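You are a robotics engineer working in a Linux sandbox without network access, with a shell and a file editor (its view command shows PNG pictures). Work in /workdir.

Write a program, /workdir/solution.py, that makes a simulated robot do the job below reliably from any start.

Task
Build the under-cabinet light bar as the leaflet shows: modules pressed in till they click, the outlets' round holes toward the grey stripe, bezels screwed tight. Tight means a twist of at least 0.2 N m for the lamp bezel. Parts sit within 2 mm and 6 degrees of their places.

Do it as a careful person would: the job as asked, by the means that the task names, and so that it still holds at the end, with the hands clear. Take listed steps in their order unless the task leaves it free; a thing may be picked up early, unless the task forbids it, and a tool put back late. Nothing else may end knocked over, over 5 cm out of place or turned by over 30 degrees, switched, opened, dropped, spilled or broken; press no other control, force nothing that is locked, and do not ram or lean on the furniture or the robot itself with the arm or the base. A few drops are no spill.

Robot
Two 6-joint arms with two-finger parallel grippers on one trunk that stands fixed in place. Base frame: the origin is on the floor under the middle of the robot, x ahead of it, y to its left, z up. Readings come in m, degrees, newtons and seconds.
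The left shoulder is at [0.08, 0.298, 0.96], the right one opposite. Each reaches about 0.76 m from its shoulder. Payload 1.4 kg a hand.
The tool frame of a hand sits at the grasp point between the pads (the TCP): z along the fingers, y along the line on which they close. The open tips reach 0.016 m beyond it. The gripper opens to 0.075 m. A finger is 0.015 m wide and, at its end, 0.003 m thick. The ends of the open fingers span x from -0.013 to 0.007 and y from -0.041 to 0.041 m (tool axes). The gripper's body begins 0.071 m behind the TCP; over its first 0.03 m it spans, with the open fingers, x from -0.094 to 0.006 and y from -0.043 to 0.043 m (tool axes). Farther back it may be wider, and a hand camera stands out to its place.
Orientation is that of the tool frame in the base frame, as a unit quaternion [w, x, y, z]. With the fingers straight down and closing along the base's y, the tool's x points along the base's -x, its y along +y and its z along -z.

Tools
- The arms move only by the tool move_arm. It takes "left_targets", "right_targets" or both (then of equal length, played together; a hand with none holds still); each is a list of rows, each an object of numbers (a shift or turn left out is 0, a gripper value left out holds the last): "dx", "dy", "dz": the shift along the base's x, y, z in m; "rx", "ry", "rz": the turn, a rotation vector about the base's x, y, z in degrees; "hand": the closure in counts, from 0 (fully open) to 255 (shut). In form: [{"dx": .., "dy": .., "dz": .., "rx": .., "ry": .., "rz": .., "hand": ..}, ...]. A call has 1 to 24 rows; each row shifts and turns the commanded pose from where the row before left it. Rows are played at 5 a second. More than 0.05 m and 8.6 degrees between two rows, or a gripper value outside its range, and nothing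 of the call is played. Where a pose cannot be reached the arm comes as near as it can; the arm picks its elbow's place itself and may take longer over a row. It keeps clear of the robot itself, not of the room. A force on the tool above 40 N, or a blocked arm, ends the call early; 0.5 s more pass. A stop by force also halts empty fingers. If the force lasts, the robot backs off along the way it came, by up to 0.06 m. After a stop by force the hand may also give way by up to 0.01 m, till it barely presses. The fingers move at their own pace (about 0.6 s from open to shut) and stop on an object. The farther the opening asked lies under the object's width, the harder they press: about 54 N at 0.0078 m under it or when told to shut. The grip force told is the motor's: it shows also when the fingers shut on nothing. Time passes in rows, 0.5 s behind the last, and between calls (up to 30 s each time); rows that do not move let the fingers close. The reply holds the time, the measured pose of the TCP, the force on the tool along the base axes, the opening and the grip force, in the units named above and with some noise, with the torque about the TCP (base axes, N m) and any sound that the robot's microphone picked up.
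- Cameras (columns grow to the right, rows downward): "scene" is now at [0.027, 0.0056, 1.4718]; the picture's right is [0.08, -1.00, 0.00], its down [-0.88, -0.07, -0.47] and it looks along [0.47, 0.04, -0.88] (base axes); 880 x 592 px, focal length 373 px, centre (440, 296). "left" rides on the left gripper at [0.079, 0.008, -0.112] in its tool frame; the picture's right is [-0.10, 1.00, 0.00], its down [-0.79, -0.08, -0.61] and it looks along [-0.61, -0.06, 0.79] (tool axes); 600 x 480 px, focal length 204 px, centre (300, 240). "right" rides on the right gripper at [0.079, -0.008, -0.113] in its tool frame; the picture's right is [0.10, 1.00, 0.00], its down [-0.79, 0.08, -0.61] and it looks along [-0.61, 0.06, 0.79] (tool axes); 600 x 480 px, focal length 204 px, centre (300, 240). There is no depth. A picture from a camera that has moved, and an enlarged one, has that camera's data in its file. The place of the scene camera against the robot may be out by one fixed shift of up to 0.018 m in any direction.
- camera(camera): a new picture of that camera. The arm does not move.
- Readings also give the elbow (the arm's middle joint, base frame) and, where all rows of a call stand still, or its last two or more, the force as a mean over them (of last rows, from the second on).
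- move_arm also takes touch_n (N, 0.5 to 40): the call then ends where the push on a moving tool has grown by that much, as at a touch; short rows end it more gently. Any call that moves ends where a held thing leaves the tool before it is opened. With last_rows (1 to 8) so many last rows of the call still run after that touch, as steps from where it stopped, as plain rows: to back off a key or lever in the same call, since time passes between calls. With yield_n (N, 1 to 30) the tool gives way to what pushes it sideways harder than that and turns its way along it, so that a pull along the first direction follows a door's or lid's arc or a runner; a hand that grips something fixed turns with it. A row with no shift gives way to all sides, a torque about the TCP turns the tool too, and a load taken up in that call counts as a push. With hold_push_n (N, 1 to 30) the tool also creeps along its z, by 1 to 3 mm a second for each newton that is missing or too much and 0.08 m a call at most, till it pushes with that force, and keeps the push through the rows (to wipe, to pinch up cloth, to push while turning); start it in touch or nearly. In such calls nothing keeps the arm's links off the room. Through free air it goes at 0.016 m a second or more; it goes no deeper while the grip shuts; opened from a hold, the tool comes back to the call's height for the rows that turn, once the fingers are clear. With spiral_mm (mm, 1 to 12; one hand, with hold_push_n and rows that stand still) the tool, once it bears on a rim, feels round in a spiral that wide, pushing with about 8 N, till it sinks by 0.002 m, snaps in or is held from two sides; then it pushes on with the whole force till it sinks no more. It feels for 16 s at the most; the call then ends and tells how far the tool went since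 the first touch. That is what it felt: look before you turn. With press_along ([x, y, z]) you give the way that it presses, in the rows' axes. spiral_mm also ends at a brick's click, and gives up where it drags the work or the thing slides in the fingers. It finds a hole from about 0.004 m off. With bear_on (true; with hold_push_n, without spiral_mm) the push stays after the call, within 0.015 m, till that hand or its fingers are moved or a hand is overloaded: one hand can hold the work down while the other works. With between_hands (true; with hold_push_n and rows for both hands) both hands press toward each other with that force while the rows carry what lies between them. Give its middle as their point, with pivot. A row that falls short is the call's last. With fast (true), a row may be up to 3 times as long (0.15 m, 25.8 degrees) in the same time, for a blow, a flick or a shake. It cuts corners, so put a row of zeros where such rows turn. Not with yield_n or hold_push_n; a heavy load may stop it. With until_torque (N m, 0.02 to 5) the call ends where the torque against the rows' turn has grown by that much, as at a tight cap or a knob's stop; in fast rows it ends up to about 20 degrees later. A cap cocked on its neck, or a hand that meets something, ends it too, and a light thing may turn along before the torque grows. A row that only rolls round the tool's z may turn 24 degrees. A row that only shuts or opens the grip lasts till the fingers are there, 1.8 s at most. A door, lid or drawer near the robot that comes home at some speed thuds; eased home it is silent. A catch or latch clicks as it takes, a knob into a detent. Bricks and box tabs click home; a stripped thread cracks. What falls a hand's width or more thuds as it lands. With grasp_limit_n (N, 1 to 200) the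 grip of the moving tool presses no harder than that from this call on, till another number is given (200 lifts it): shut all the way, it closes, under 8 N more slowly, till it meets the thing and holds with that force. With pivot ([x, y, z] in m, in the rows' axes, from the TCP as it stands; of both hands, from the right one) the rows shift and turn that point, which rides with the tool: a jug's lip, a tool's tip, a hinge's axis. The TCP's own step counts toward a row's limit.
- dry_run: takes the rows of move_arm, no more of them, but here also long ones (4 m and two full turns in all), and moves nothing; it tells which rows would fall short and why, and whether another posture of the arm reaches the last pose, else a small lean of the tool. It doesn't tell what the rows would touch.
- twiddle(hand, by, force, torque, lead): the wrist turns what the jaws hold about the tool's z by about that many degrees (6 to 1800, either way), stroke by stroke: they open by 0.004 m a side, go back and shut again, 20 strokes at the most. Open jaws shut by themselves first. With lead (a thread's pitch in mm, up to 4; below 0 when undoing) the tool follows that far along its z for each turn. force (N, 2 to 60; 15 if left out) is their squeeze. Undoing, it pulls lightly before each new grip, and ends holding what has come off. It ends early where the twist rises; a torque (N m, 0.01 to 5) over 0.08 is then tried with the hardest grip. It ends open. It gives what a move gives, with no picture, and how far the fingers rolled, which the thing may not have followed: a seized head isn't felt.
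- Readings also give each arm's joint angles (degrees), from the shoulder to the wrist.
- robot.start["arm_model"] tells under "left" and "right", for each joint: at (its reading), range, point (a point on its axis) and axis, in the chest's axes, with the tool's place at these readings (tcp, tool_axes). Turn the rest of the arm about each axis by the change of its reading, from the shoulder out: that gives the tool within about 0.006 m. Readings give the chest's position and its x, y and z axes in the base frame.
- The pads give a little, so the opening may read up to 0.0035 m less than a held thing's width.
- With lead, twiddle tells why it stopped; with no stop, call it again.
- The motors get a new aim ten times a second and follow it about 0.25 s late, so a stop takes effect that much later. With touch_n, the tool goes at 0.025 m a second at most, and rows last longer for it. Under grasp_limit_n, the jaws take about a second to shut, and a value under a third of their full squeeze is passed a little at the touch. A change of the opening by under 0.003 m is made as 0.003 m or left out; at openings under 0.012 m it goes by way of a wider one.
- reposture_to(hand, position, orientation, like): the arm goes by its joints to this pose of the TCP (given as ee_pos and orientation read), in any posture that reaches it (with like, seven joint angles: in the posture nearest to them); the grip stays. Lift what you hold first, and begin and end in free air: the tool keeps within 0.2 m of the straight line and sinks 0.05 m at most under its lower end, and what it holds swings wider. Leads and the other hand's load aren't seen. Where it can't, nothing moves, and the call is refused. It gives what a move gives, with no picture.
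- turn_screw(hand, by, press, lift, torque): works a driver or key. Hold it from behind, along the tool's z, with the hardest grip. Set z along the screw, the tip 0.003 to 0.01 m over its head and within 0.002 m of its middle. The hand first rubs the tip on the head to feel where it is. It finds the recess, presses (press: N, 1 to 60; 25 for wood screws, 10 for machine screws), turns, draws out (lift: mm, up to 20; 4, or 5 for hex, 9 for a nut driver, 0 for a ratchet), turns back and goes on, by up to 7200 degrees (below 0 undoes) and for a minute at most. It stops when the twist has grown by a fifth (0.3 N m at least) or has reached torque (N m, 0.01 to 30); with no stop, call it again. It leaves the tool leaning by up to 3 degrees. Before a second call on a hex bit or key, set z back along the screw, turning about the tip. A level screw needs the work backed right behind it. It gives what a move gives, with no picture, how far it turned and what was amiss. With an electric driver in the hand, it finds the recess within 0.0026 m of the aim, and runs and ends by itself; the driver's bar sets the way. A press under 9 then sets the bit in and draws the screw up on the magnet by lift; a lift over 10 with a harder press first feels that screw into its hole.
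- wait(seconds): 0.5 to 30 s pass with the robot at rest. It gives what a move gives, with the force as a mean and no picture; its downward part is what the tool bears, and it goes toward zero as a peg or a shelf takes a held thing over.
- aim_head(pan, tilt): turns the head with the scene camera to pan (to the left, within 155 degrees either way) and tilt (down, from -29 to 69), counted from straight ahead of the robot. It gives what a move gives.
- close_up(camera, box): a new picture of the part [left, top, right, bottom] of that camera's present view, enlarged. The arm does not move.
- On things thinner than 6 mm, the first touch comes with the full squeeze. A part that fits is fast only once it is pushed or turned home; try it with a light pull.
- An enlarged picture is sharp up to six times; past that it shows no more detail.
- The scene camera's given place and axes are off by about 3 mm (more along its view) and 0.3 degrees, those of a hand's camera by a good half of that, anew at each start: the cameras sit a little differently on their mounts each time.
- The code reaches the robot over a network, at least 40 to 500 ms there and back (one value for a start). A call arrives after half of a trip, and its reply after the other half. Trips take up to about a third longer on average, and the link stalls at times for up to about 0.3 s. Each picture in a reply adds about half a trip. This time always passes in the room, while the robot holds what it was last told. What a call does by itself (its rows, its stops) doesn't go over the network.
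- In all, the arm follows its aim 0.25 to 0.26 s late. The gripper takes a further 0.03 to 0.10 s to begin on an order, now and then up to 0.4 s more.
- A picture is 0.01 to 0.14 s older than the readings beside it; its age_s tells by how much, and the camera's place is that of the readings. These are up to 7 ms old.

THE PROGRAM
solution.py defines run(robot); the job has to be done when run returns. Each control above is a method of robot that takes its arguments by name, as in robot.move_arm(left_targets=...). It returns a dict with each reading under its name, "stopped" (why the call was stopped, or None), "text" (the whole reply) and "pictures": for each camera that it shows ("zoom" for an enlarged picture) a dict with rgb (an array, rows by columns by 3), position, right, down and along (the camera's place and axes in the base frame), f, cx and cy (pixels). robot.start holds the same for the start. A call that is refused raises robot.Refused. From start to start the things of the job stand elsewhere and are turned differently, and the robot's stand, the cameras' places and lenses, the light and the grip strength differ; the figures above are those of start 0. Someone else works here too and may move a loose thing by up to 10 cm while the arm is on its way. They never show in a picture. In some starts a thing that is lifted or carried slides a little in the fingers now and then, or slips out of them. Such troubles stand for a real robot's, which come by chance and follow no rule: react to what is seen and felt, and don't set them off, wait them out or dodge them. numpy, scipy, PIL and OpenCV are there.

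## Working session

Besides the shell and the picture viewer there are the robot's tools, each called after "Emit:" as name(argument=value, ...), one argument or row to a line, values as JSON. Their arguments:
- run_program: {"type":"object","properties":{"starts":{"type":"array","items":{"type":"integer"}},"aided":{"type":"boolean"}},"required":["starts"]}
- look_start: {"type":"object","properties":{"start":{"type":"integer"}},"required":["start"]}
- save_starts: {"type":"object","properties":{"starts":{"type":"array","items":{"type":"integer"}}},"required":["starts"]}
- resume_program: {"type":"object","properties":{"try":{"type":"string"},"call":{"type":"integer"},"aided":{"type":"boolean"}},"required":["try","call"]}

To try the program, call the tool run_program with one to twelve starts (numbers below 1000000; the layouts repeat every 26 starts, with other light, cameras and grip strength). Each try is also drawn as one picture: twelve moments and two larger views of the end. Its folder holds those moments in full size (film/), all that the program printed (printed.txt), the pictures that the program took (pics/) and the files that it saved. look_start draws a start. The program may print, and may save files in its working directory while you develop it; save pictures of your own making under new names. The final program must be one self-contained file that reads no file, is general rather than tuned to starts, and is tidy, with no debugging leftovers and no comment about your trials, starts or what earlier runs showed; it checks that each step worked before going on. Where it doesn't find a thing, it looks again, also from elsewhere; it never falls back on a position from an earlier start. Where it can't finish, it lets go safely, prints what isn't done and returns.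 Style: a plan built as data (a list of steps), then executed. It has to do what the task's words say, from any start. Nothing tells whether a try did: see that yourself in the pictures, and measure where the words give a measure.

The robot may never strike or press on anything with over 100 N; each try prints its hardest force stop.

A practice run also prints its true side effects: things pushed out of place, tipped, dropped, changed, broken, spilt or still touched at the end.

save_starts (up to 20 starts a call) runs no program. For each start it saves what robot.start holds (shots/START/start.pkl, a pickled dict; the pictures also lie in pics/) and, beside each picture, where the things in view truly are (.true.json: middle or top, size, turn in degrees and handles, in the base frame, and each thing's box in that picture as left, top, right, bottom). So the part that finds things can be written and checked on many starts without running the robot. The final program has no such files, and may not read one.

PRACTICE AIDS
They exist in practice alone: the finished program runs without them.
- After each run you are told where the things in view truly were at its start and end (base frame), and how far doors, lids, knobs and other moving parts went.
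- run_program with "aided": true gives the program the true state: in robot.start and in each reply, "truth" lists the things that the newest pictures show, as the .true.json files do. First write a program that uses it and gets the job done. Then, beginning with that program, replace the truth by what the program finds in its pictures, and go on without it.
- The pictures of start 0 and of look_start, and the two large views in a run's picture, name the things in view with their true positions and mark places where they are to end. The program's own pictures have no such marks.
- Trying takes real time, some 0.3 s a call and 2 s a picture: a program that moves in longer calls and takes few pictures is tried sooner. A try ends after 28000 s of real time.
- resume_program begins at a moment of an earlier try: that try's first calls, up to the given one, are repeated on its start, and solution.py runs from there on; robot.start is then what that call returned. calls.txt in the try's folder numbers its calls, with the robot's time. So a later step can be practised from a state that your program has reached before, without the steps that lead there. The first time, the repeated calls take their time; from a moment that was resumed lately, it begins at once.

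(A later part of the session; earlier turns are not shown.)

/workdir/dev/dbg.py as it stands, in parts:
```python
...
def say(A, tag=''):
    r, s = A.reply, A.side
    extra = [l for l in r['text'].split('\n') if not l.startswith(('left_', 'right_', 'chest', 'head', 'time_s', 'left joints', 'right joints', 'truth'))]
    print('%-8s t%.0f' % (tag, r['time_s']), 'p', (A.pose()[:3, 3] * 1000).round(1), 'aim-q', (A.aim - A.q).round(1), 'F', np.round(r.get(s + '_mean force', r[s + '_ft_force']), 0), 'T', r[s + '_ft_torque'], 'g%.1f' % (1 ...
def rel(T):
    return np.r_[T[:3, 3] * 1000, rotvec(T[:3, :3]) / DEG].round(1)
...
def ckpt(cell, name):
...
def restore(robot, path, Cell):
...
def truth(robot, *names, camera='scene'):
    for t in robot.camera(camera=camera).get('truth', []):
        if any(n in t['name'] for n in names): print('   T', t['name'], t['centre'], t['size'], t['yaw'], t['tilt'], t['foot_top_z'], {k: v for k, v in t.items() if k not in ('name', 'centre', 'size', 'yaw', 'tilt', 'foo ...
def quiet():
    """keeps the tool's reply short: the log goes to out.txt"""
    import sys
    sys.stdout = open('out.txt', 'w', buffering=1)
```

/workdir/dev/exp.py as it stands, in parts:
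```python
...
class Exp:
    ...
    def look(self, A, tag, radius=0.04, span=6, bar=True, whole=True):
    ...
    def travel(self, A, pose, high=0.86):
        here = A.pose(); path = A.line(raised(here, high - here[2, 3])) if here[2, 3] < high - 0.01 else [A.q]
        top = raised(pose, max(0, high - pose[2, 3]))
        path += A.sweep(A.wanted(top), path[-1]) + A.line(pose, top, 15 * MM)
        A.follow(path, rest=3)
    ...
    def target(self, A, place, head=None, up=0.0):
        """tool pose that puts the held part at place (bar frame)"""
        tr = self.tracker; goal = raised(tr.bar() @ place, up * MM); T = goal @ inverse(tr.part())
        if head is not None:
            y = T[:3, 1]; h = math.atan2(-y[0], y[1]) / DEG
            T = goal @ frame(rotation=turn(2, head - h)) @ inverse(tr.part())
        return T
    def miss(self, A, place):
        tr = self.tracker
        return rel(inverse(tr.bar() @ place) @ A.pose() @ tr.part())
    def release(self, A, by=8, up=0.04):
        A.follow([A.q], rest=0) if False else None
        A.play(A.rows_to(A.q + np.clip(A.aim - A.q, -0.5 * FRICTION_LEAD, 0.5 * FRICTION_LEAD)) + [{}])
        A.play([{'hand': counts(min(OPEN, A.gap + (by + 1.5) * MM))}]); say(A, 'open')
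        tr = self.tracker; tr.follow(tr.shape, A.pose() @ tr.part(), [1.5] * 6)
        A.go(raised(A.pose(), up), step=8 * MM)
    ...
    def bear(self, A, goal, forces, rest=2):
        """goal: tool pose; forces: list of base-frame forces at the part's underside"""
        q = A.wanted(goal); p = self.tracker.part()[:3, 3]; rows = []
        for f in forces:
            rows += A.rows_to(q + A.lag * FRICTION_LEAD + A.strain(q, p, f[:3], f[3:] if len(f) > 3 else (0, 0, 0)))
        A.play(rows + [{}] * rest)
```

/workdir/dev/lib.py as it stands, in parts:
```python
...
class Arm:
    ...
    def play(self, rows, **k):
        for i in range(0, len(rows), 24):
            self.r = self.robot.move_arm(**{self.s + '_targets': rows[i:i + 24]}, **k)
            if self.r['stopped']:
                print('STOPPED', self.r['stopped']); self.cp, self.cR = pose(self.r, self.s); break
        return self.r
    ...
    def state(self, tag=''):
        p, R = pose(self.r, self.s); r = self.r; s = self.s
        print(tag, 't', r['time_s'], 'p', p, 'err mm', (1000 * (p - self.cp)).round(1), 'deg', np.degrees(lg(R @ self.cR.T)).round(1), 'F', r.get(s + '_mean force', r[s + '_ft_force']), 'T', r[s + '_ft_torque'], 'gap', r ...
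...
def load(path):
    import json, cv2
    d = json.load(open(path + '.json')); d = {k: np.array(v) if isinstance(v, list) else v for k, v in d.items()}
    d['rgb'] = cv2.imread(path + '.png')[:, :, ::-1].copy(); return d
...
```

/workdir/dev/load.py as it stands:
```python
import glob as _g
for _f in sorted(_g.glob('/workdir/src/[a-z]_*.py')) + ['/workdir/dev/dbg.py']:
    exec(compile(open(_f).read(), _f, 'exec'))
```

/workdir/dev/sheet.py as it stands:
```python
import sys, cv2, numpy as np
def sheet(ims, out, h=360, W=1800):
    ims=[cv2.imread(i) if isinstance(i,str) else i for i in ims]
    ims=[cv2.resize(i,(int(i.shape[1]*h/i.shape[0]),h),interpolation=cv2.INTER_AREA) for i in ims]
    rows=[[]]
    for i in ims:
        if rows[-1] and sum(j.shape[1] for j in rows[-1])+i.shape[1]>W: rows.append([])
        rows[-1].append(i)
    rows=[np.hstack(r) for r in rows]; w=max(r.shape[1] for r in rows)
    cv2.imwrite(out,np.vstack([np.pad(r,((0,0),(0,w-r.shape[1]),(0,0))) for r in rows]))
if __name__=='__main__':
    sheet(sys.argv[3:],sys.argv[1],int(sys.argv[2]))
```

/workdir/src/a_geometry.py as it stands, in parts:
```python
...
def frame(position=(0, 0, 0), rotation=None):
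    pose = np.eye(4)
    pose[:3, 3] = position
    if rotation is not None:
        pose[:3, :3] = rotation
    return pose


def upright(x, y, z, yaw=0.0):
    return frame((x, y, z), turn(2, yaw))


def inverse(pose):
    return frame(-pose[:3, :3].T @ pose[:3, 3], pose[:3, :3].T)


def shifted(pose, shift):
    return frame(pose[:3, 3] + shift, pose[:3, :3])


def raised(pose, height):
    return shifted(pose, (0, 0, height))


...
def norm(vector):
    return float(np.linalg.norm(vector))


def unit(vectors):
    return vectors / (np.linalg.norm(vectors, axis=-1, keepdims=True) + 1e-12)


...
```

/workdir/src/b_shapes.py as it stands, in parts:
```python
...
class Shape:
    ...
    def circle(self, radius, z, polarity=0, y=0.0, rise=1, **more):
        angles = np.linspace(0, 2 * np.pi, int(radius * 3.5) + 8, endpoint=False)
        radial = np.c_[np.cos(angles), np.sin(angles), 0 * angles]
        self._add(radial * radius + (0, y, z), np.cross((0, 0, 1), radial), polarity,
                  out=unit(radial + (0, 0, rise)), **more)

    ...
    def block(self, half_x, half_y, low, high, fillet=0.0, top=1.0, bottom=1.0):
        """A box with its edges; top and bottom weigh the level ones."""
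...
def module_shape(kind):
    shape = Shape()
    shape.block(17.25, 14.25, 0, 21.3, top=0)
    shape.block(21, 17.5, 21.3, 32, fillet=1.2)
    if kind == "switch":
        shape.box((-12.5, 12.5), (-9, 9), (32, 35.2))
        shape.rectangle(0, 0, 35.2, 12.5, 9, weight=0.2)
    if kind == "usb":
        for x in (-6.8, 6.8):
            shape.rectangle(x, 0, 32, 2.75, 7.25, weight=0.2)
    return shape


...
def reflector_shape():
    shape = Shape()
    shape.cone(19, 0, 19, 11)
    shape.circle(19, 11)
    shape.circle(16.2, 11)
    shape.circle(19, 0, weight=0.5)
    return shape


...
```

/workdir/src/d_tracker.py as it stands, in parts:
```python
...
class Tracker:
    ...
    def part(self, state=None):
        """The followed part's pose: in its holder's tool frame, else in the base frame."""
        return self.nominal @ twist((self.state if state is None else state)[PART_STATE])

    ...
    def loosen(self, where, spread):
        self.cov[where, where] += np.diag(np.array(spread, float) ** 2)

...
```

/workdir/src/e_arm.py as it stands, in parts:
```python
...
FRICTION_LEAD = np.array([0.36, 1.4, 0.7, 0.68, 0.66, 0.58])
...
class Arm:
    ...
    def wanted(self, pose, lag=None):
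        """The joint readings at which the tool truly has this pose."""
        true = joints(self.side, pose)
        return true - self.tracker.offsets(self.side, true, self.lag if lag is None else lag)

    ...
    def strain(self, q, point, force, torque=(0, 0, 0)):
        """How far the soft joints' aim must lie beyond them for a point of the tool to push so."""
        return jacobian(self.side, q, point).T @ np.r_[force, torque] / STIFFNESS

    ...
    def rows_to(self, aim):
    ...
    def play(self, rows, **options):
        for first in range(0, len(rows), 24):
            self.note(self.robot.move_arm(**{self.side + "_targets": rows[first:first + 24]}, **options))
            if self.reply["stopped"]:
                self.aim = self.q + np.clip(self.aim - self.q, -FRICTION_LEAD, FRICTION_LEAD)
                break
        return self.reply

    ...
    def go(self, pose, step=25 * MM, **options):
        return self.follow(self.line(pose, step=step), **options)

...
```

View /tmp/a.png

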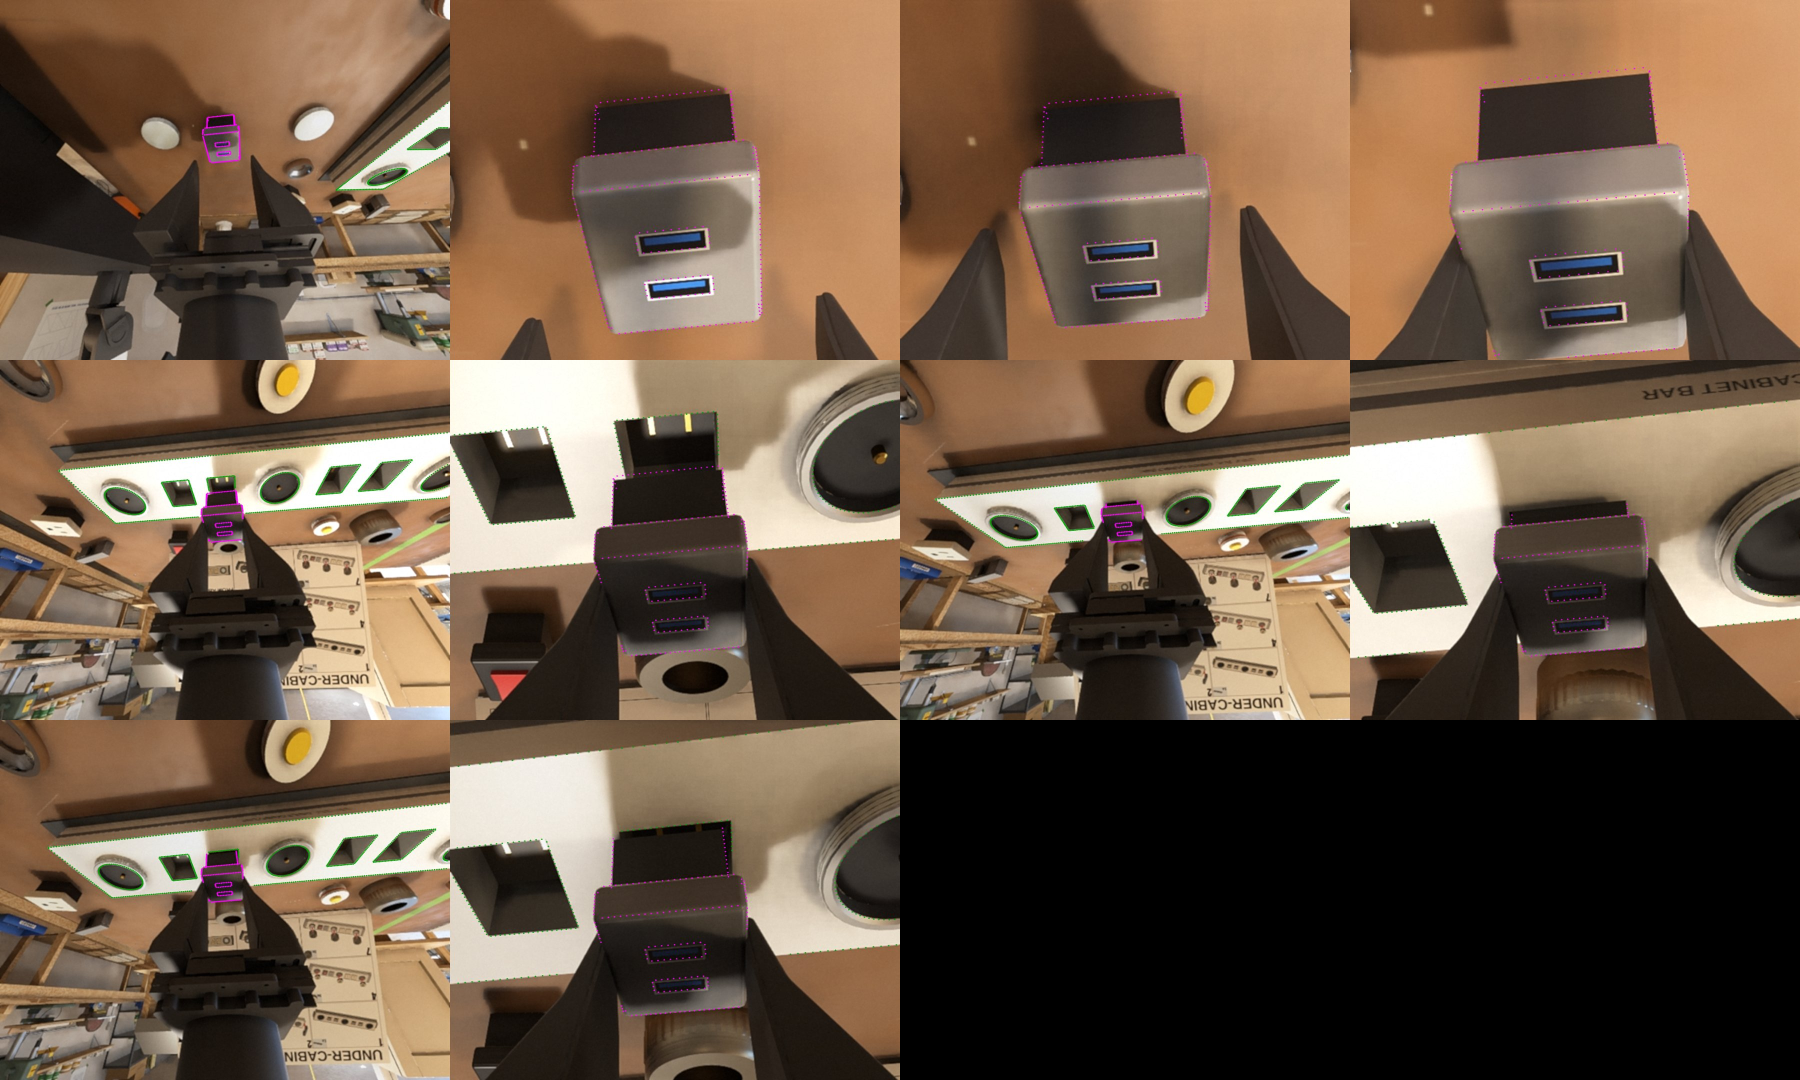

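```bash
cd /workdir && cat >> dev/exp.py <<'E'
    def lean_in(self, A, place, head, entry, lead, reach, off=(0, 0), lean=7, back=3.5, side=3.5, down=5, sink=5, verbose=True):
        """lead: horizontal direction (bar frame) of the side that goes in first; reach: distance of that edge from the middle (mm)"""
        tr = self.tracker; lead = tr.bar()[:3, :3] @ unit(np.r_[lead, 0.0]); o = np.r_[off, 0] * MM
        def pose(lean, along, height):
            T = self.target(A, place, head, entry); pivot = (T @ tr.part())[:3, 3] + lead * reach * MM
            R = rot(np.cross((0, 0, 1), lead) * lean * DEG)
            return shifted(frame(pivot + R @ (T[:3, 3] - pivot), R @ T[:3, :3]), lead * along * MM + (0, 0, height * MM) + o)
        A.go(pose(lean, -back, 14), step=6 * MM); self.look(A, 'lean', span=0, radius=0.05, whole=False)
        A.go(pose(lean, -back, 4), step=3 * MM, rest=3)
        show = lambda tag: print('  %-8s' % tag, self.miss(A, place), A.reply['left_ft_force' if A.side == 'left' else 'right_ft_force'], A.reply['stopped'] or '')
        show('above')
        def run(keys, tag, rest=1):
            rows = []
            for p, f in keys:
                q = A.wanted(p); A.lag[1] = 1
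                rows += A.rows_to(q + A.lag * FRICTION_LEAD * (1, 1, 1, 0, 0, 0) + A.strain(q, tr.part()[:3, 3], f))
            A.play(rows + [{}] * rest); show(tag)
        A.go(pose(lean, -back, -2), step=2 * MM, rest=0)
        run([(pose(lean, -back, -2), (0, 0, -down * k)) for k in (0.3, 0.6, 1)], 'dipped')
        run([(pose(lean, -back * (1 - k), -2), lead * side * k + (0, 0, -down)) for k in (0.25, 0.5, 0.75, 1)], 'slid')
        run([(pose(lean * (1 - k), 0, -2), lead * side + (0, 0, -down)) for k in (0.25, 0.5, 0.75, 1)], 'straight')
        run([(pose(0, 0, -2 - (sink - 2) * k), lead * side * (1 - k) + (0, 0, -down)) for k in (0.5, 1)], 'sunk', 2)
E
cat > solution.py <<'E'
exec(open('/workdir/dev/load.py').read()); exec(open('/workdir/dev/exp.py').read())
def run(robot):
    quiet()
    c = restore(robot, '/workdir/runs/016_start0/ck_usb_over.pkl', Exp); A = c.arms['left']; tr = c.tracker
    place = upright(0, -0.062, 0)
    for off in [(0, 0), (2.5, 0), (0, 2), (-1, 0), (1, -2), (2.5, 2), (-1, -1.5), (-1, 2), (1, 0)]:
        print('--- off', off)
        c.lean_in(A, place, None, 0, (-1, 1), 22, off)
        if off == (1, 0): break
        c.bear(A, A.pose(), [(0, 0, 0)]); A.go(c.target(A, place, None, 8), step=5 * MM)
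        print('bar', tr.state[BAR_STATE])
    ckpt(c, 'usb_in'); A.lag[:] = 0, 1, 0, 0, 0, 0
    for f in (3, 8, 12, 16, 20, 24, 28):
        c.bear(A, c.target(A, place, None, -21.3), [(0, 0, -f + 2), (0, 0, -f)]); say(A, 'push%d' % f); print(c.miss(A, place))
        if 'heard' in A.reply['text']: break
    c.look(A, 'home', span=0, radius=0.05); print(c.miss(A, place))
    c.bear(A, A.pose(), [(0, 0, -10), (0, 0, 0)]); c.release(A); c.look(A, 'set', span=3, radius=0.05); print(rel(inverse(tr.bar() @ place) @ tr.part())); truth(robot, 'charger', 'housing', camera='left')
E
```

```text
(no output)
```

Emit:
resume_program(
  try="016_start0",
  call=37,
)

```text
start 0: the program ran to its end; ended at 205 s after 104 calls; force stops 0; side effects: none; picture: runs/017_start0/film.png
truly, at the start (base frame, m): reflector middle [0.64, 0.439, 0.746], turned 83.0 degrees; frosted lens middle [0.233, -0.004, 0.746], turned -53.0 degrees; reflector middle [0.545, 0.397, 0.746], turned 177.0 degrees; frosted lens middle [0.401, 0.008, 0.746], turned 61.0 degrees; reflector middle [0.423, -0.074, 0.746], turned 30.0 degrees; frosted lens middle [0.473, -0.243, 0.746], turned -138.0 degrees; end cover middle [0.666, -0.216, 0.755], turned 18.0 degrees; end cover middle [0.319, 0.384, 0.755], turned -103.0 degrees; lamp module middle [0.428, 0.439, 0.75], turned 69.0 degrees; lamp bezel middle [0.645, 0.313, 0.759], turned -62.0 degrees; lamp module middle [0.445, 0.112, 0.75], turned 93.0 degrees; lamp bezel middle [0.359, 0.244, 0.759], turned 144.0 degrees; lamp module middle [0.641, 0.231, 0.75], turned 41.0 degrees; lamp bezel middle [0.645, 0.058, 0.759], turned -21.0 degrees; outlet module middle [0.569, -0.187, 0.756], turned -15.0 degrees; outlet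 module middle [0.433, -0.147, 0.756], turned -127.0 degrees
truly, at the end (base frame, m): reflector middle [0.64, 0.439, 0.746], turned 83.0 degrees; frosted lens middle [0.233, -0.004, 0.746], turned -53.0 degrees; frosted lens middle [0.401, 0.008, 0.746], turned 61.0 degrees; reflector middle [0.423, -0.074, 0.746], turned 30.0 degrees; frosted lens middle [0.473, -0.243, 0.746], turned -138.0 degrees; end cover middle [0.666, -0.216, 0.755], turned 18.0 degrees; lamp bezel middle [0.645, 0.313, 0.759], turned -62.0 degrees; lamp module middle [0.445, 0.112, 0.75], turned 93.0 degrees; lamp bezel middle [0.359, 0.244, 0.759], turned 144.0 degrees; lamp module middle [0.641, 0.231, 0.75], turned 41.0 degrees; lamp bezel middle [0.645, 0.058, 0.759], turned -21.0 degrees; outlet module middle [0.569, -0.187, 0.756], turned -15.0 degrees; outlet module middle [0.433, -0.147, 0.756], turned -127.0 degrees; charger module middle [0.516, 0.063, 0.78], turned 89.0 degrees; switch module middle [0.65, -0.032, 0.756], turned -97.0 degrees; light bar housing middle [0.519, 0.125, 0.761], turned -91.0 degrees
```

```bash
cd /workdir && cat runs/017_start0/out.txt | grep -v look | cut -c1-180
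```

```text
--- off (0, 0)
  above    [ 1.9 -1.9  7.8 -5.1 -5.  -0.3] [1.3, -1.0, 1.6] 
  dipped   [  0.6  -1.1 -10.9  -4.9  -4.5  -0.1] [2.7, -1.3, 2.6] 
  slid     [ -0.5   1.9 -14.   -4.5  -4.5  -0. ] [8.6, -6.5, 5.4] 
  straight [ -4.1   3.4 -20.9  -0.1   1.   -0.2] [-3.4, 1.3, 0.9] 
  sunk     [ -3.1   0.2 -20.6  -0.4   0.8  -0.2] [-6.6, 3.9, 2.4] 
bar [526.  119.1  -0.3]
--- off (2.5, 0)
  above    [ 2.3 -0.5  4.4 -4.9 -4.5  0. ] [1.6, -0.8, 0.2] 
  dipped   [ -0.8  -0.5 -12.7  -4.4  -3.6  -0.3] [-0.2, 0.3, 3.2] 
  slid     [ -2.5   3.2 -16.8  -4.1  -3.4  -0.2] [6.3, -4.1, 2.4] 
  straight [ -6.    4.5 -22.1   0.5   1.9  -0.4] [-4.7, 2.4, 0.9] 
  sunk     [ -4.4   1.4 -21.9   0.3   1.6  -0.4] [-9.5, 5.5, 1.5] 
bar [525.9 119.3  -0.3]
--- off (0, 2)
  above    [ 2.6  0.3  9.3 -5.4 -5.  -0.1] [-0.2, -0.9, 2.7] 
  dipped   [ 0.4 -0.2 -1.3 -5.1 -4.6 -0.3] [1.8, -0.8, 8.3] 
  slid     [-0.8  3.4 -2.2 -4.7 -4.6 -0.1] [4.8, -3.7, 9.9] 
  straight [ -7.3   4.7 -21.2   0.    1.5  -0.6] [-4.5, 1.8, 1.9] 
  sunk     [ -6.5   1.2 -20.9  -0.3   1.1  -0.7] [-6.4, 4.6, 2.1] 
bar [525.9 119.3  -0.3]
--- off (-1, 0)
  above    [ 1.7 -1.   9.3 -5.2 -4.9  0.1] [1.0, -0.6, 1.2] 
  dipped   [-0.7 -0.9 -1.4 -4.6 -4.5 -0. ] [3.1, -1.3, 10.3] 
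  slid     [-1.8  3.2 -2.6 -4.1 -4.6 -0. ] [4.9, -3.4, 8.9] 
  straight [-4.9  3.5 -2.6  0.3  0.4 -0.3] [-5.2, 2.1, 7.3] 
  sunk     [-3.5  0.1 -2.1 -0.2  0.2 -0.4] [-1.8, 1.5, 9.5] 
bar [525.9 119.2  -0.3]
--- off (1, -2)
  above    [ 2.3 -4.2  7.2 -5.2 -4.7  0.3] [3.2, -1.7, 1.6] 
  dipped   [ 0.5 -3.  -0.7 -4.9 -4.6 -0.1] [-0.5, -0.4, 9.2] 
  slid     [-1.3 -0.3 -1.4 -4.6 -4.2 -0.1] [4.6, -3.4, 9.2] 
  straight [-4.8  2.  -2.6 -0.   1.1 -0.2] [-6.0, 3.2, 8.9] 
  sunk     [-3.5 -1.6 -1.8 -0.3  0.6 -0.4] [-8.9, 4.3, 8.6] 
bar [525.9 119.2  -0.2]
--- off (2.5, 2)
  above    [ 4.9 -0.4  8.7 -5.4 -5.   0. ] [0.1, -1.3, 2.5] 
  dipped   [ 1.9 -0.2 -2.1 -5.1 -4.2 -0. ] [0.2, 0.1, 7.8] 
  slid     [ 0.2  3.  -3.2 -4.9 -4.2  0. ] [6.6, -4.9, 9.3] 
  straight [-2.6  3.8 -3.4 -0.2  0.8 -0.3] [-4.2, 2.5, 7.2] 
  sunk     [-1.   1.2 -2.8 -0.6  0.3 -0.4] [-7.3, 4.3, 8.3] 
bar [525.9 119.2  -0.2]
--- off (-1, -1.5)
  above    [ 0.7 -3.4  8.1 -5.3 -4.8 -0.1] [-0.3, -1.2, 2.5] 
  dipped   [-1.7 -3.3 -0.9 -5.  -4.3 -0.2] [2.6, -0.7, 9.6] 
  slid     [-2.9  0.2 -1.4 -4.8 -4.1 -0. ] [5.5, -3.6, 10.7] 
  straight [ -9.7   3.3 -21.3   0.3   1.9  -0.6] [-3.9, 1.6, 1.8] 
  sunk     [ -7.9   0.2 -20.6  -0.1   1.3  -0.6] [-1.0, 1.6, 4.0] 
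bar [525.9 119.2  -0.2]
--- off (-1, 2)
  above    [-0.9  0.8  5.4 -5.1 -4.7 -0.1] [-3.1, 0.9, 1.1] 
  dipped   [-2.9  0.1 -3.9 -4.8 -4.1 -0.5] [-6.0, 2.9, 5.0] 
  slid     [-3.8  4.  -4.5 -4.4 -3.8 -0.3] [4.3, -2.0, 7.1] 
  straight [-10.1   5.4 -21.5   0.1   2.1  -0.4] [-5.0, 2.3, 0.7] 
  sunk     [ -8.5   2.1 -22.3  -0.1   1.8  -0.6] [-5.4, 2.9, 0.6] 
bar [525.9 119.3  -0.2]
--- off (1, 0)
  above    [ 3.6 -1.7  9.5 -5.3 -5.   0.3] [0.6, -0.1, 1.8] 
  dipped   [ 1.7 -1.  -2.  -4.9 -4.5  0.2] [-0.9, -0.2, 9.2] 
  slid     [ 0.4  3.2 -3.2 -4.5 -4.5  0. ] [2.4, -1.7, 8.7] 
  straight [-3.9  3.8 -3.5 -0.2  0.7 -0.3] [-5.4, 2.6, 7.0] 
  sunk     [-2.8  0.2 -3.2 -0.3  0.6 -0.5] [-8.5, 5.0, 8.1] 
CKPT usb_in call 125
push3    t189 p [518.8  57.9 808.4] aim-q [-0.1  4.1  1.6 -2.2 -0.6 -0.5] F [ 0. -0. 12.] T [-0.1, -0.04, -0.04] g34.0
[-2.4  0.1 -3.8 -0.3  0.4 -0.6]
push8    t190 p [518.8  58.7 807.4] aim-q [-0.1  5.8  2.6 -1.3 -0.5 -0.4] F [-3.  2. 16.] T [-0.12, -0.09, -0.02] g34.0
[-2.5  1.  -4.8 -0.2  0.5 -0.4]
push12   t192 p [518.5  59.2 806.6] aim-q [-0.2  7.4  2.8 -0.1 -0.4 -0.4] F [-1.  0. 21.] T [-0.13, -0.3, -0.04] g34.0
[-2.7  1.5 -5.6 -0.2  0.4 -0.4]
push16   t193 p [517.7  58.8 805.9] aim-q [-0.1  8.8  3.6  0.6 -0.2 -0.3] F [-6.  4. 23.] T [-0.24, -0.36, -0.04] g34.0
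[-3.6  1.2 -6.3 -0.1  0.5 -0.4]
push20   t194 p [516.4  60.8 802.1] aim-q [-0.2  9.8  4.3  1.2 -0.3 -0.4] F [-5.  2. 26.] T [-0.23, -0.48, -0.06] g34.0
[ -5.3   3.4 -10.2   0.2   1.1  -0.4]
push24   t196 p [519.1  58.5 809.1] aim-q [-0.1  1.4  0.7  0.7 -0.3 -0.3] F [-3.  2. 29.] T [-0.09, -0.16, 0.01] g34.0 stops so far: 1 stopped in row 4 (left hand): the arm was blo
[-2.1  0.7 -3.1 -0.3  0.3 -0.5]
push28   t198 p [518.8  58.3 808.8] aim-q [-0.1  1.4  0.7  0.7 -0.2 -0.4] F [-4.  2. 30.] T [-0.08, -0.17, 0.02] g34.0 stops so far: 2 stopped in row 7 (left hand): the arm was blo
[-2.3  0.5 -3.4 -0.3  0.3 -0.6]
[ 1.  -1.   0.1 -0.6 -0.3 -0.6]
open     t202 p [523.6  57.1 814.1] aim-q [-0.   0.9 -0.3  0.8 -0.  -0.1] F [ 2. -1.  1.] T [0.03, 0.03, 0.04] g44.1 stops so far: 2
[ 7.4 -0.   0.6 -0.  -1.2  0.7]
```

```bash
cd /workdir && grep -a "push24\|push28" runs/017_start0/out.txt | cut -c100-700; tail -n 22 runs/017_start0/calls.txt | cut -c1-200; tail -n 4 runs/017_start0/out.txt | cut -c1-300; python dev/sheet.py /tmp/a.png 360 runs/017_start0/fits/00[1359]*.jpg runs/017_start0/fits/01[01]*.jpg
```

```text
 -0.16, 0.01] g34.0 stops so far: 1 stopped in row 4 (left hand): the arm was blocked; the commanded pose is now the measured one
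 -0.17, 0.02] g34.0 stops so far: 2 stopped in row 7 (left hand): the arm was blocked; the commanded pose is now the measured one
120 179.2 s move_arm
121 180.8 s move_arm
122 182.3 s move_arm
123 184.0 s move_arm
124 185.7 s move_arm
125 187.1 s move_arm
126 188.6 s move_arm
127 190.0 s move_arm
128 191.5 s move_arm
129 193.0 s move_arm
130 194.5 s move_arm
131 196.0 s move_arm
132 197.8 s move_arm
133 198.0 s camera
134 198.3 s close_up
135 200.2 s move_arm
136 201.2 s move_arm
137 202.1 s move_arm
138 204.4 s move_arm
139 204.5 s camera
140 204.8 s close_up
141 205.2 s camera
[ 1.  -1.   0.1 -0.6 -0.3 -0.6]
open     t202 p [523.6  57.1 814.1] aim-q [-0.   0.9 -0.3  0.8 -0.  -0.1] F [ 2. -1.  1.] T [0.03, 0.03, 0.04] g44.1 stops so far: 2
  look set {'bar': 0.42, 'part': 0.23} part [ 2.3  0.6 -1.4  0.9 -0.1  1.2] bar [524.2 118.7  -0.3]
[ 7.4 -0.   0.6 -0.  -1.2  0.7]
```

View /tmp/a.png

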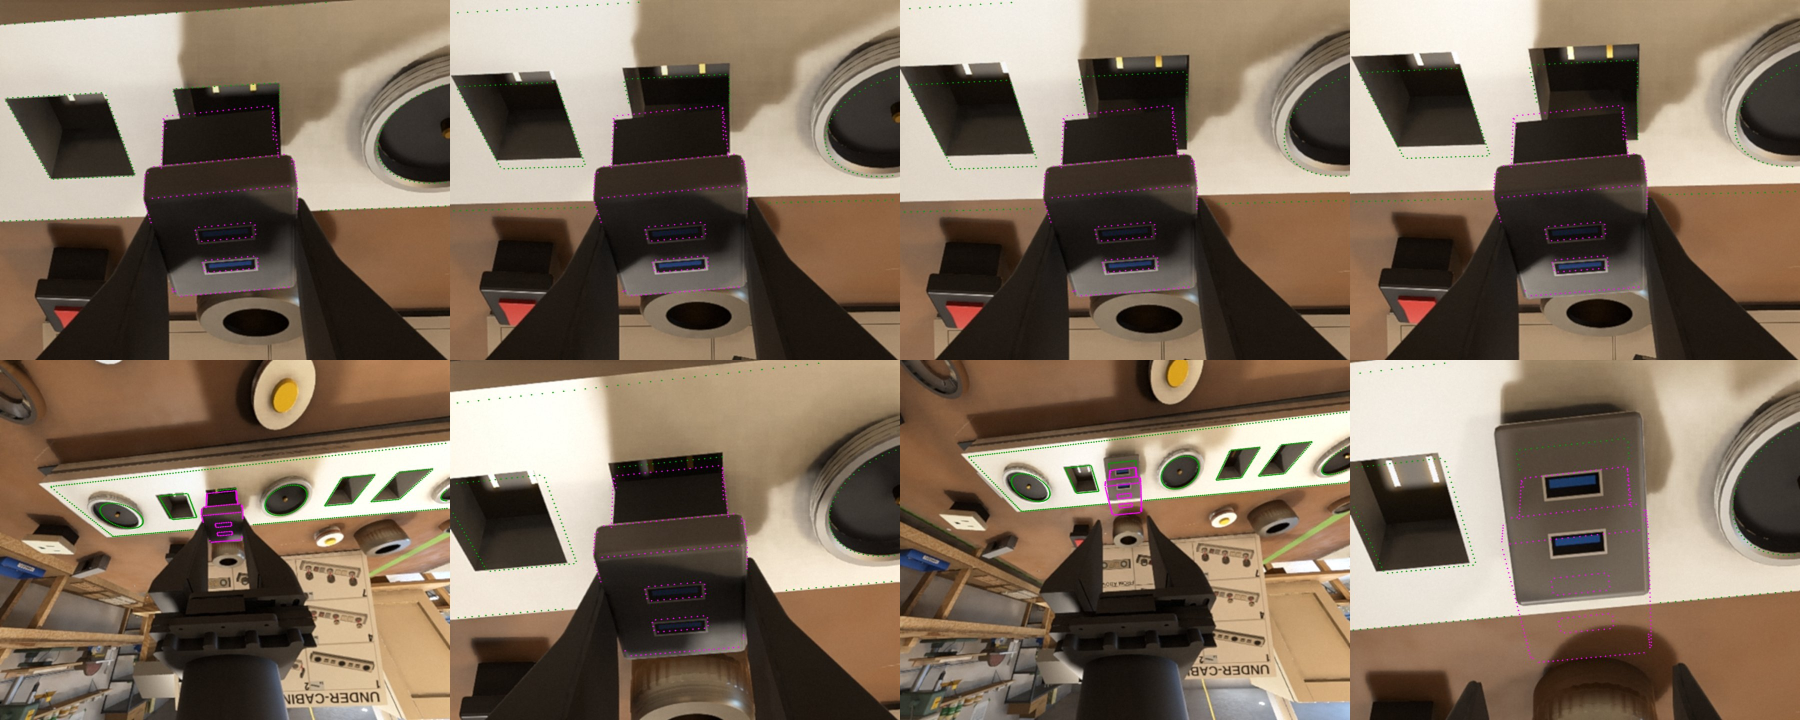

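```bash
cd /workdir
python - <<'E'
s=open('/workdir/src/e_arm.py').read()
s=s.replace("self.aim = self.q + np.clip(self.aim - self.q, -FRICTION_LEAD, FRICTION_LEAD)","self.aim = self.q.copy()")
open('/workdir/src/e_arm.py','w').write(s)
s=open('/workdir/dev/exp.py').read()
s=s.replace("A.go(pose(lean, -back, 14), step=6 * MM); self.look(A, 'lean', span=0, radius=0.05, whole=False)","A.go(pose(lean, -back, 14), step=6 * MM); tr.loosen(BAR_STATE, (1.5, 1.5, 0.3)); self.look(A, 'lean', span=0, radius=0.05); print('  bar', tr.state[BAR_STATE])")
s=s.replace("side=3.5","side=2.3")
open('/workdir/dev/exp.py','w').write(s)
s=open('/workdir/src/b_shapes.py').read()
s=s.replace("shape.block(17.25, 14.25, 0, 21.3, top=0)","shape.block(16.8, 13.8, 0.7, 21.3, top=0)")
open('/workdir/src/b_shapes.py','w').write(s)
E
cat > solution.py <<'E'
exec(open('/workdir/dev/load.py').read()); exec(open('/workdir/dev/exp.py').read())
def run(robot):
    quiet()
    c = restore(robot, '/workdir/runs/016_start0/ck_usb_over.pkl', Exp); A = c.arms['left']; tr = c.tracker
    place = upright(0, -0.062, 0); tr.loosen(PART_STATE, [1] * 6)
    for off in [(0, 0), (2, 0), (0, 2), (-2, 0), (0, -2), (2, 2), (-2, -2), (-2, 2), (2, -2), (0.1, 0)]:
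        print('--- off', off)
        c.lean_in(A, place, None, 0, (1, -1), 22, off)
        if off == (0.1, 0): break
        c.bear(A, A.pose(), [(0, 0, 0)]); A.go(raised(A.pose(), (6 - c.miss(A, place)[2]) * MM), step=5 * MM)
    ckpt(c, 'usb_in'); A.lag[:] = 0, 1, 0, 0, 0, 0
    for f in (3, 8, 12, 16, 20, 24, 28):
        c.bear(A, c.target(A, place, None, -21.3), [(0, 0, -f + 2), (0, 0, -f)]); say(A, 'push%d' % f); print(c.miss(A, place))
        if 'heard' in A.reply['text'] or A.reply['stopped']: break
    c.bear(A, c.target(A, place, None, -21.3), [(0, 0, -10), (0, 0, 0)]); tr.loosen(BAR_STATE, (1.5, 1.5, 0.3))
    c.look(A, 'home', span=0, radius=0.05); print(c.miss(A, place))
    c.release(A); c.look(A, 'set', span=3, radius=0.05); print(rel(inverse(tr.bar() @ place) @ tr.part())); truth(robot, 'charger', 'housing', camera='left'); ckpt(c, 'usb_set')
E
```

```text
(no output)
```

Emit:
resume_program(
  try="016_start0",
  call=37,
)

```text
start 0: the program ran to its end; ended at 217 s after 121 calls; force stops 1, the hardest at 80 N; side effects: none; picture: runs/018_start0/film.png
truly, at the start (base frame, m): reflector middle [0.64, 0.439, 0.746], turned 83.0 degrees; frosted lens middle [0.233, -0.004, 0.746], turned -53.0 degrees; reflector middle [0.545, 0.397, 0.746], turned 177.0 degrees; frosted lens middle [0.401, 0.008, 0.746], turned 61.0 degrees; reflector middle [0.423, -0.074, 0.746], turned 30.0 degrees; frosted lens middle [0.473, -0.243, 0.746], turned -138.0 degrees; end cover middle [0.666, -0.216, 0.755], turned 18.0 degrees; end cover middle [0.319, 0.384, 0.755], turned -103.0 degrees; lamp module middle [0.428, 0.439, 0.75], turned 69.0 degrees; lamp bezel middle [0.645, 0.313, 0.759], turned -62.0 degrees; lamp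 module middle [0.445, 0.112, 0.75], turned 93.0 degrees; lamp bezel middle [0.359, 0.244, 0.759], turned 144.0 degrees; lamp module middle [0.641, 0.231, 0.75], turned 41.0 degrees; lamp bezel middle [0.645, 0.058, 0.759], turned -21.0 degrees; outlet module middle [0.569, -0.187, 0.756], turned -15.0 degrees; outlet module middle [0.433, -0.147, 0.756], turned -127.0 degrees
truly, at the end (base frame, m): reflector middle [0.64, 0.439, 0.746], turned 83.0 degrees; frosted lens middle [0.233, -0.004, 0.746], turned -53.0 degrees; frosted lens middle [0.401, 0.008, 0.746], turned 61.0 degrees; reflector middle [0.423, -0.074, 0.746], turned 30.0 degrees; frosted lens middle [0.473, -0.243, 0.746], turned -138.0 degrees; end cover middle [0.666, -0.216, 0.755], turned 18.0 degrees; lamp module middle [0.428, 0.439, 0.75], turned 69.0 degrees; lamp bezel middle [0.645, 0.313, 0.759], turned -62.0 degrees; lamp module middle [0.445, 0.112, 0.75], turned 93.0 degrees; lamp bezel middle [0.359, 0.244, 0.759], turned 144.0 degrees; lamp module middle [0.641, 0.231, 0.75], turned 41.0 degrees; lamp bezel middle [0.645, 0.058, 0.759], turned -21.0 degrees; outlet module middle [0.569, -0.187, 0.756], turned -15.0 degrees; outlet module middle [0.433, -0.147, 0.756], turned -127.0 degrees; charger module middle [0.523, 0.058, 0.769], turned 89.0 degrees; switch module middle [0.65, -0.032, 0.756], turned -97.0 degrees
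```

```bash
cd /workdir && cat runs/018_start0/out.txt | grep -v "look lean" | sed 's/\] \[.*, \([-0-9.]*\)\] $/] \1/' | cut -c1-200
```

```text
--- off (0, 0)
  bar [524.5 119.2  -0.2]
  above    [-4.6  2.4  0.5  5.5  5.5 -0.2] -0.8
  dipped   [-3.1  3.1 -1.5  5.   5.  -0.1] 7.7
  slid     [-0.7 -0.2 -1.6  4.9  5.4 -0.2] 7.3
  straight [  1.1  -0.4 -17.5   0.    0.1   0.3] 1.9
  sunk     [  1.1   1.5 -19.5   0.1   0.1   0.3] 1.9
--- off (2, 0)
  bar [524.2 119.2  -0.4]
  above    [-3.3  4.   0.4  5.2  5.9  0.1] -0.9
  dipped   [-2.9  2.7 -0.8  5.2  5.3 -0. ] 8.7
  slid     [  0.   -0.7 -10.9   5.2   5.5   0.1] 3.9
  straight [  1.5  -0.9 -20.1   1.5   0.6   0.4] 4.5
  sunk     [  1.4   1.3 -20.6   1.3   0.4   0.3] 6.9
--- off (0, 2)
  bar [523.8 119.2  -0.4]
  above    [-2.7  4.2  7.7  5.1  5.1 -0. ] 2.1
  dipped   [-4.8  5.2 -0.4  5.1  5.4 -0.1] 8.9
  slid     [-3.2  2.1 -0.8  5.   5.4 -0.1] 7.3
  straight [-2.4  2.1 -1.5  0.9  0.4 -0.1] 11.5
  sunk     [-1.8  4.5 -2.   1.   0.4  0.1] 10.8
--- off (-2, 0)
  bar [524.1 119.3  -0.6]
  above    [-5.2  2.1  8.   4.9  5.2  0.1] -0.1
  dipped   [-5.2  1.3 -1.5  4.7  5.1  0. ] 9.3
  slid     [-2.8 -1.3 -1.8  4.7  5.3  0. ] 5.9
  straight [-2.3 -1.6 -1.5  0.8 -0.1 -0. ] 11.0
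  sunk     [-2.1 -0.1 -1.9  0.7 -0.1 -0.2] 10.9
--- off (0, -2)
  bar [524.3 119.1  -0.5]
  above    [-5.8  0.7  2.5  5.3  5.6  0.1] 1.2
  dipped   [-4.2  1.  -1.6  5.   5.2  0.3] 10.6
  slid     [-3.2 -1.2 -1.8  5.1  5.7  0.2] 6.6
  straight [-2.9 -1.3 -1.8  0.4  1.   0.3] 11.0
  sunk     [-2.5  0.5 -1.9  0.6  0.8  0.3] 12.2
--- off (2, 2)
  bar [524.2 118.8  -0.4]
  above    [-2.2  4.8  4.7  5.   5.5 -0.2] 0.9
  dipped   [-1.8  4.  -0.8  5.2  5.1 -0.2] 8.5
  slid     [-1.8  2.5 -0.8  5.1  5.4 -0.4] 6.1
  straight [-1.1  2.8 -1.3  1.2  0.6 -0.2] 11.8
  sunk     [-1.3  3.9 -2.   1.   0.3 -0.2] 10.4
--- off (-2, -2)
  bar [524.1 119.   -0.5]
  above    [-8.6  1.2  2.2  5.2  5.7  0.2] -0.1
  dipped   [-7.7  1.5 -1.2  5.2  5.7  0.2] 7.6
  slid     [-7.  -1.8 -1.5  5.   5.7  0. ] 6.6
  straight [-5.9 -1.2 -1.4  1.   0.8  0.2] 11.5
  sunk     [-5.7  0.5 -1.9  0.7  0.6  0. ] 10.1
--- off (-2, 2)
  bar [523.9 119.1  -0.5]
  above    [-4.1  3.9  9.4  4.9  5.1 -0.2] 0.9
  dipped   [-5.   4.  -0.9  5.1  5.  -0.1] 7.0
  slid     [-3.6  1.6 -0.7  5.1  5.2 -0.1] 7.0
  straight [-3.2  1.7 -1.4  0.9  0.3 -0.2] 10.8
  sunk     [-3.1  3.2 -1.9  0.9  0.  -0.2] 12.1
--- off (2, -2)
  bar [524.3 119.1  -0.6]
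  above    [-1.9 -0.3  2.3  4.9  5.3  0.3] 2.0
  dipped   [-1.5  0.5 -2.   5.   5.3 -0.2] 9.7
  slid     [ 0.  -1.5 -9.4  5.2  5.5  0. ] 4.3
  straight [  1.   -1.  -20.2   1.1   0.6   0.7] 4.9
  sunk     [  1.    0.5 -20.7   1.2   0.5   0.5] 5.8
--- off (0.1, 0)
  bar [523.6 119.1  -0.6]
  above    [-2.4  2.4  5.6  4.7  5.2 -0. ] 1.8
  dipped   [-4.8  3.1 -1.   5.   5.6 -0.2] 8.7
  slid     [-1.1 -1.1 -2.   4.9  5.  -0.3] 6.4
  straight [-0.8 -1.2 -1.7  0.8  0.  -0.3] 12.0
  sunk     [-0.9  0.2 -2.   0.8  0.  -0.3] 12.1
CKPT usb_in call 145
push3    t205 p [518.3  57.4 808.3] aim-q [ 0.   3.8  2.4 -2.6  0.2 -0. ] F [ 3. -2. 14.] T [0.05, 0.26, -0.01] g34.0
[ 0.   0.7 -2.9  0.2 -0.  -0. ]
push8    t206 p [517.9  57.9 807.1] aim-q [-0.1  5.4  3.4 -1.6  0.  -0. ] F [ 0.  0. 17.] T [-0.03, 0.24, 0.02] g34.0
[-0.5  1.2 -4.1  0.2  0.2 -0. ]
push12   t208 p [517.1  57.5 806.2] aim-q [ 0.   6.8  4.1 -0.7 -0.1 -0. ] F [-1.  1. 21.] T [-0.05, 0.27, -0.03] g34.0
[-1.4  0.8 -5.   0.2  0.3 -0.2]
push16   t209 p [519.   57.2 790.2] aim-q [0. 0. 0. 0. 0. 0.] F [-0. -0. 26.] T [0.03, -0.04, 0.01] g34.0 stops so far: 1, the hardest at 80 N stopped in row 4 (left hand): the force on the tool passe
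[  0.6   0.8 -21.    0.4   0.2   0. ]
  look home {'bar': 0.94, 'part': 0.67} part [ 1.   0.9  0.1  0.3 -0.7  0.5] bar [523.5 119.4  -0.6]
[  1.2   0.3 -21.4   0.4   0.1   0.1]
open     t214 p [519.6  57.  790.2] aim-q [ 0.   0.7  0.5 -0.4  0.2 -0.1] F [-1.  1.  2.] T [0.04, 0.0, 0.01] g44.1 stops so far: 1, the hardest at 80 N
  look set {'bar': 0.9, 'part': 0.86} part [ 0.1  0.1 -0.  -0.3 -0.2 -0.3] bar [523.7 119.5  -0.7]
[  1.4   0.3 -21.    0.   -0.1  -0.2]
CKPT usb_set call 157
```

```bash
cd /workdir
python - <<'E'
s=open('/workdir/dev/exp.py').read()
a=s.index("        run([(pose(lean, -back * (1 - k)")
s=s[:a]+'''        push = 0
        for push in side:
            run([(pose(lean, 0, -2), lead * push + (0, 0, -down))], 'slid', 1)
            if self.miss(A, place)[2] < entry - deep: push = 0; break
        run([(pose(lean * (1 - k), 0, -2), lead * push + (0, 0, -down)) for k in (0.33, 0.67, 1)], 'straight')
        run([(pose(0, 0, -2 - (sink - 2) * k), lead * push * (1 - k) + (0, 0, -down)) for k in (0.5, 1)], 'sunk', 2)
    def press(self, A, place, head, forces):
        A.lag[:] = 0, 1, 0, 0, 0, 0; g = self.target(A, place, head, 0)
        for f in forces:
            self.bear(A, g, [(0, 0, -f + 2), (0, 0, -f)]); say(A, 'push%d' % f); print('     ', self.miss(A, place))
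            if 'heard' in A.reply['text'] or A.reply['stopped']: break
        self.bear(A, g, [(0, 0, -f / 2), (0, 0, 0)]); self.tracker.loosen(BAR_STATE, (1.5, 1.5, 0.3))
    def done(self, A, place, name):
        tr = self.tracker; self.look(A, name + '_home', span=0, radius=0.05); print(self.miss(A, place))
        self.release(A); self.look(A, name + '_set', span=3, radius=0.05); print('set', rel(inverse(tr.bar() @ place) @ tr.part()))
        tr.mounted.append((tr.shape, place)); ckpt(self, name + '_set')
'''
s=s.replace("lean=7, back=3.5, side=2.3, down=5, sink=5, verbose=True","lean=7, back=3, side=(2.2, 3, 3.8, 4.6), down=4, sink=5, deep=5")
s=s.replace("A.go(pose(lean, -back, 14), step=6 * MM); tr.loosen","(self.travel(A, pose(lean, -back, 14), high=0.88) if norm(A.pose()[:3, 3] - pose(lean, -back, 14)[:3, 3]) > 0.04 else A.go(pose(lean, -back, 14), step=6 * MM)); tr.loosen")
open('/workdir/dev/exp.py','w').write(s)
s=open('/workdir/src/b_shapes.py').read()
s=s.replace("""    shape.circle(16.2, 11)
""","""    shape.circle(16.2, 11)
    shape.circle(9, 6.2)
""")
open('/workdir/src/b_shapes.py','w').write(s)
E
python dev/sheet.py /tmp/a.png 480 runs/012_start0/prof_lens_0.png runs/012_start0/prof_lens_10.png runs/012_start0/prof_bezel_10.png runs/012_start0/fits/002*.jpg runs/012_start0/fits/003*.jpg; cat runs/012_start0/solution.py
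```

```text
exec(open('/workdir/dev/load.py').read()); exec(open('/workdir/dev/exp.py').read())
def run(robot):
    c = restore(robot, '/workdir/runs/010_start0/ck_in.pkl', Exp); A = c.arms['left']; tr = c.tracker
    A.play([{}] * 12, hold_push_n=20, press_along=[0, 0, -1]); say(A, 'push')
    c.release(A); c.look(A, 'lamp_set', span=2); truth(c.robot, 'lamp m', camera='left')
    tr.mounted.append((SHAPES['lamp'], frame()))
    for kind, xy, h, z, up in (('reflector', (0.545, 0.397), 2, 15.6, 7), ('lens', (0.401, 0.008), 1.5, 22.6, 7), ('bezel', (0.359, 0.244), 22, 0, 38)):
        c.pick(A, kind, *xy, 0, -10, 22, h); ckpt(c, kind + '_held')
        c.profile(A, kind)
        place = frame((0, 0, z * MM)); c.over(A, place, -20, up); ckpt(c, kind + '_over')
        if kind == 'bezel': A.go(c.target(A, place, -20, 9), step=4 * MM, rest=3); say(A); print('miss', c.miss(A, place))
        A.play([{}] * 15, hold_push_n=8, press_along=[0, 0, -1]); say(A, 'push'); print('miss', c.miss(A, place))
        c.look(A, 'in', span=2, radius=0.05); print('miss', c.miss(A, place)); truth(c.robot, kind, camera='left'); ckpt(c, kind + '_on')
        if kind == 'bezel': break
        A.play([{}] * 15, hold_push_n=20, press_along=[0, 0, -1]); say(A, 'push'); print('miss', c.miss(A, place))
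        c.release(A); c.look(A, 'set', span=2); truth(c.robot, kind, camera='left')
        tr.mounted.append((SHAPES[kind], place))
```

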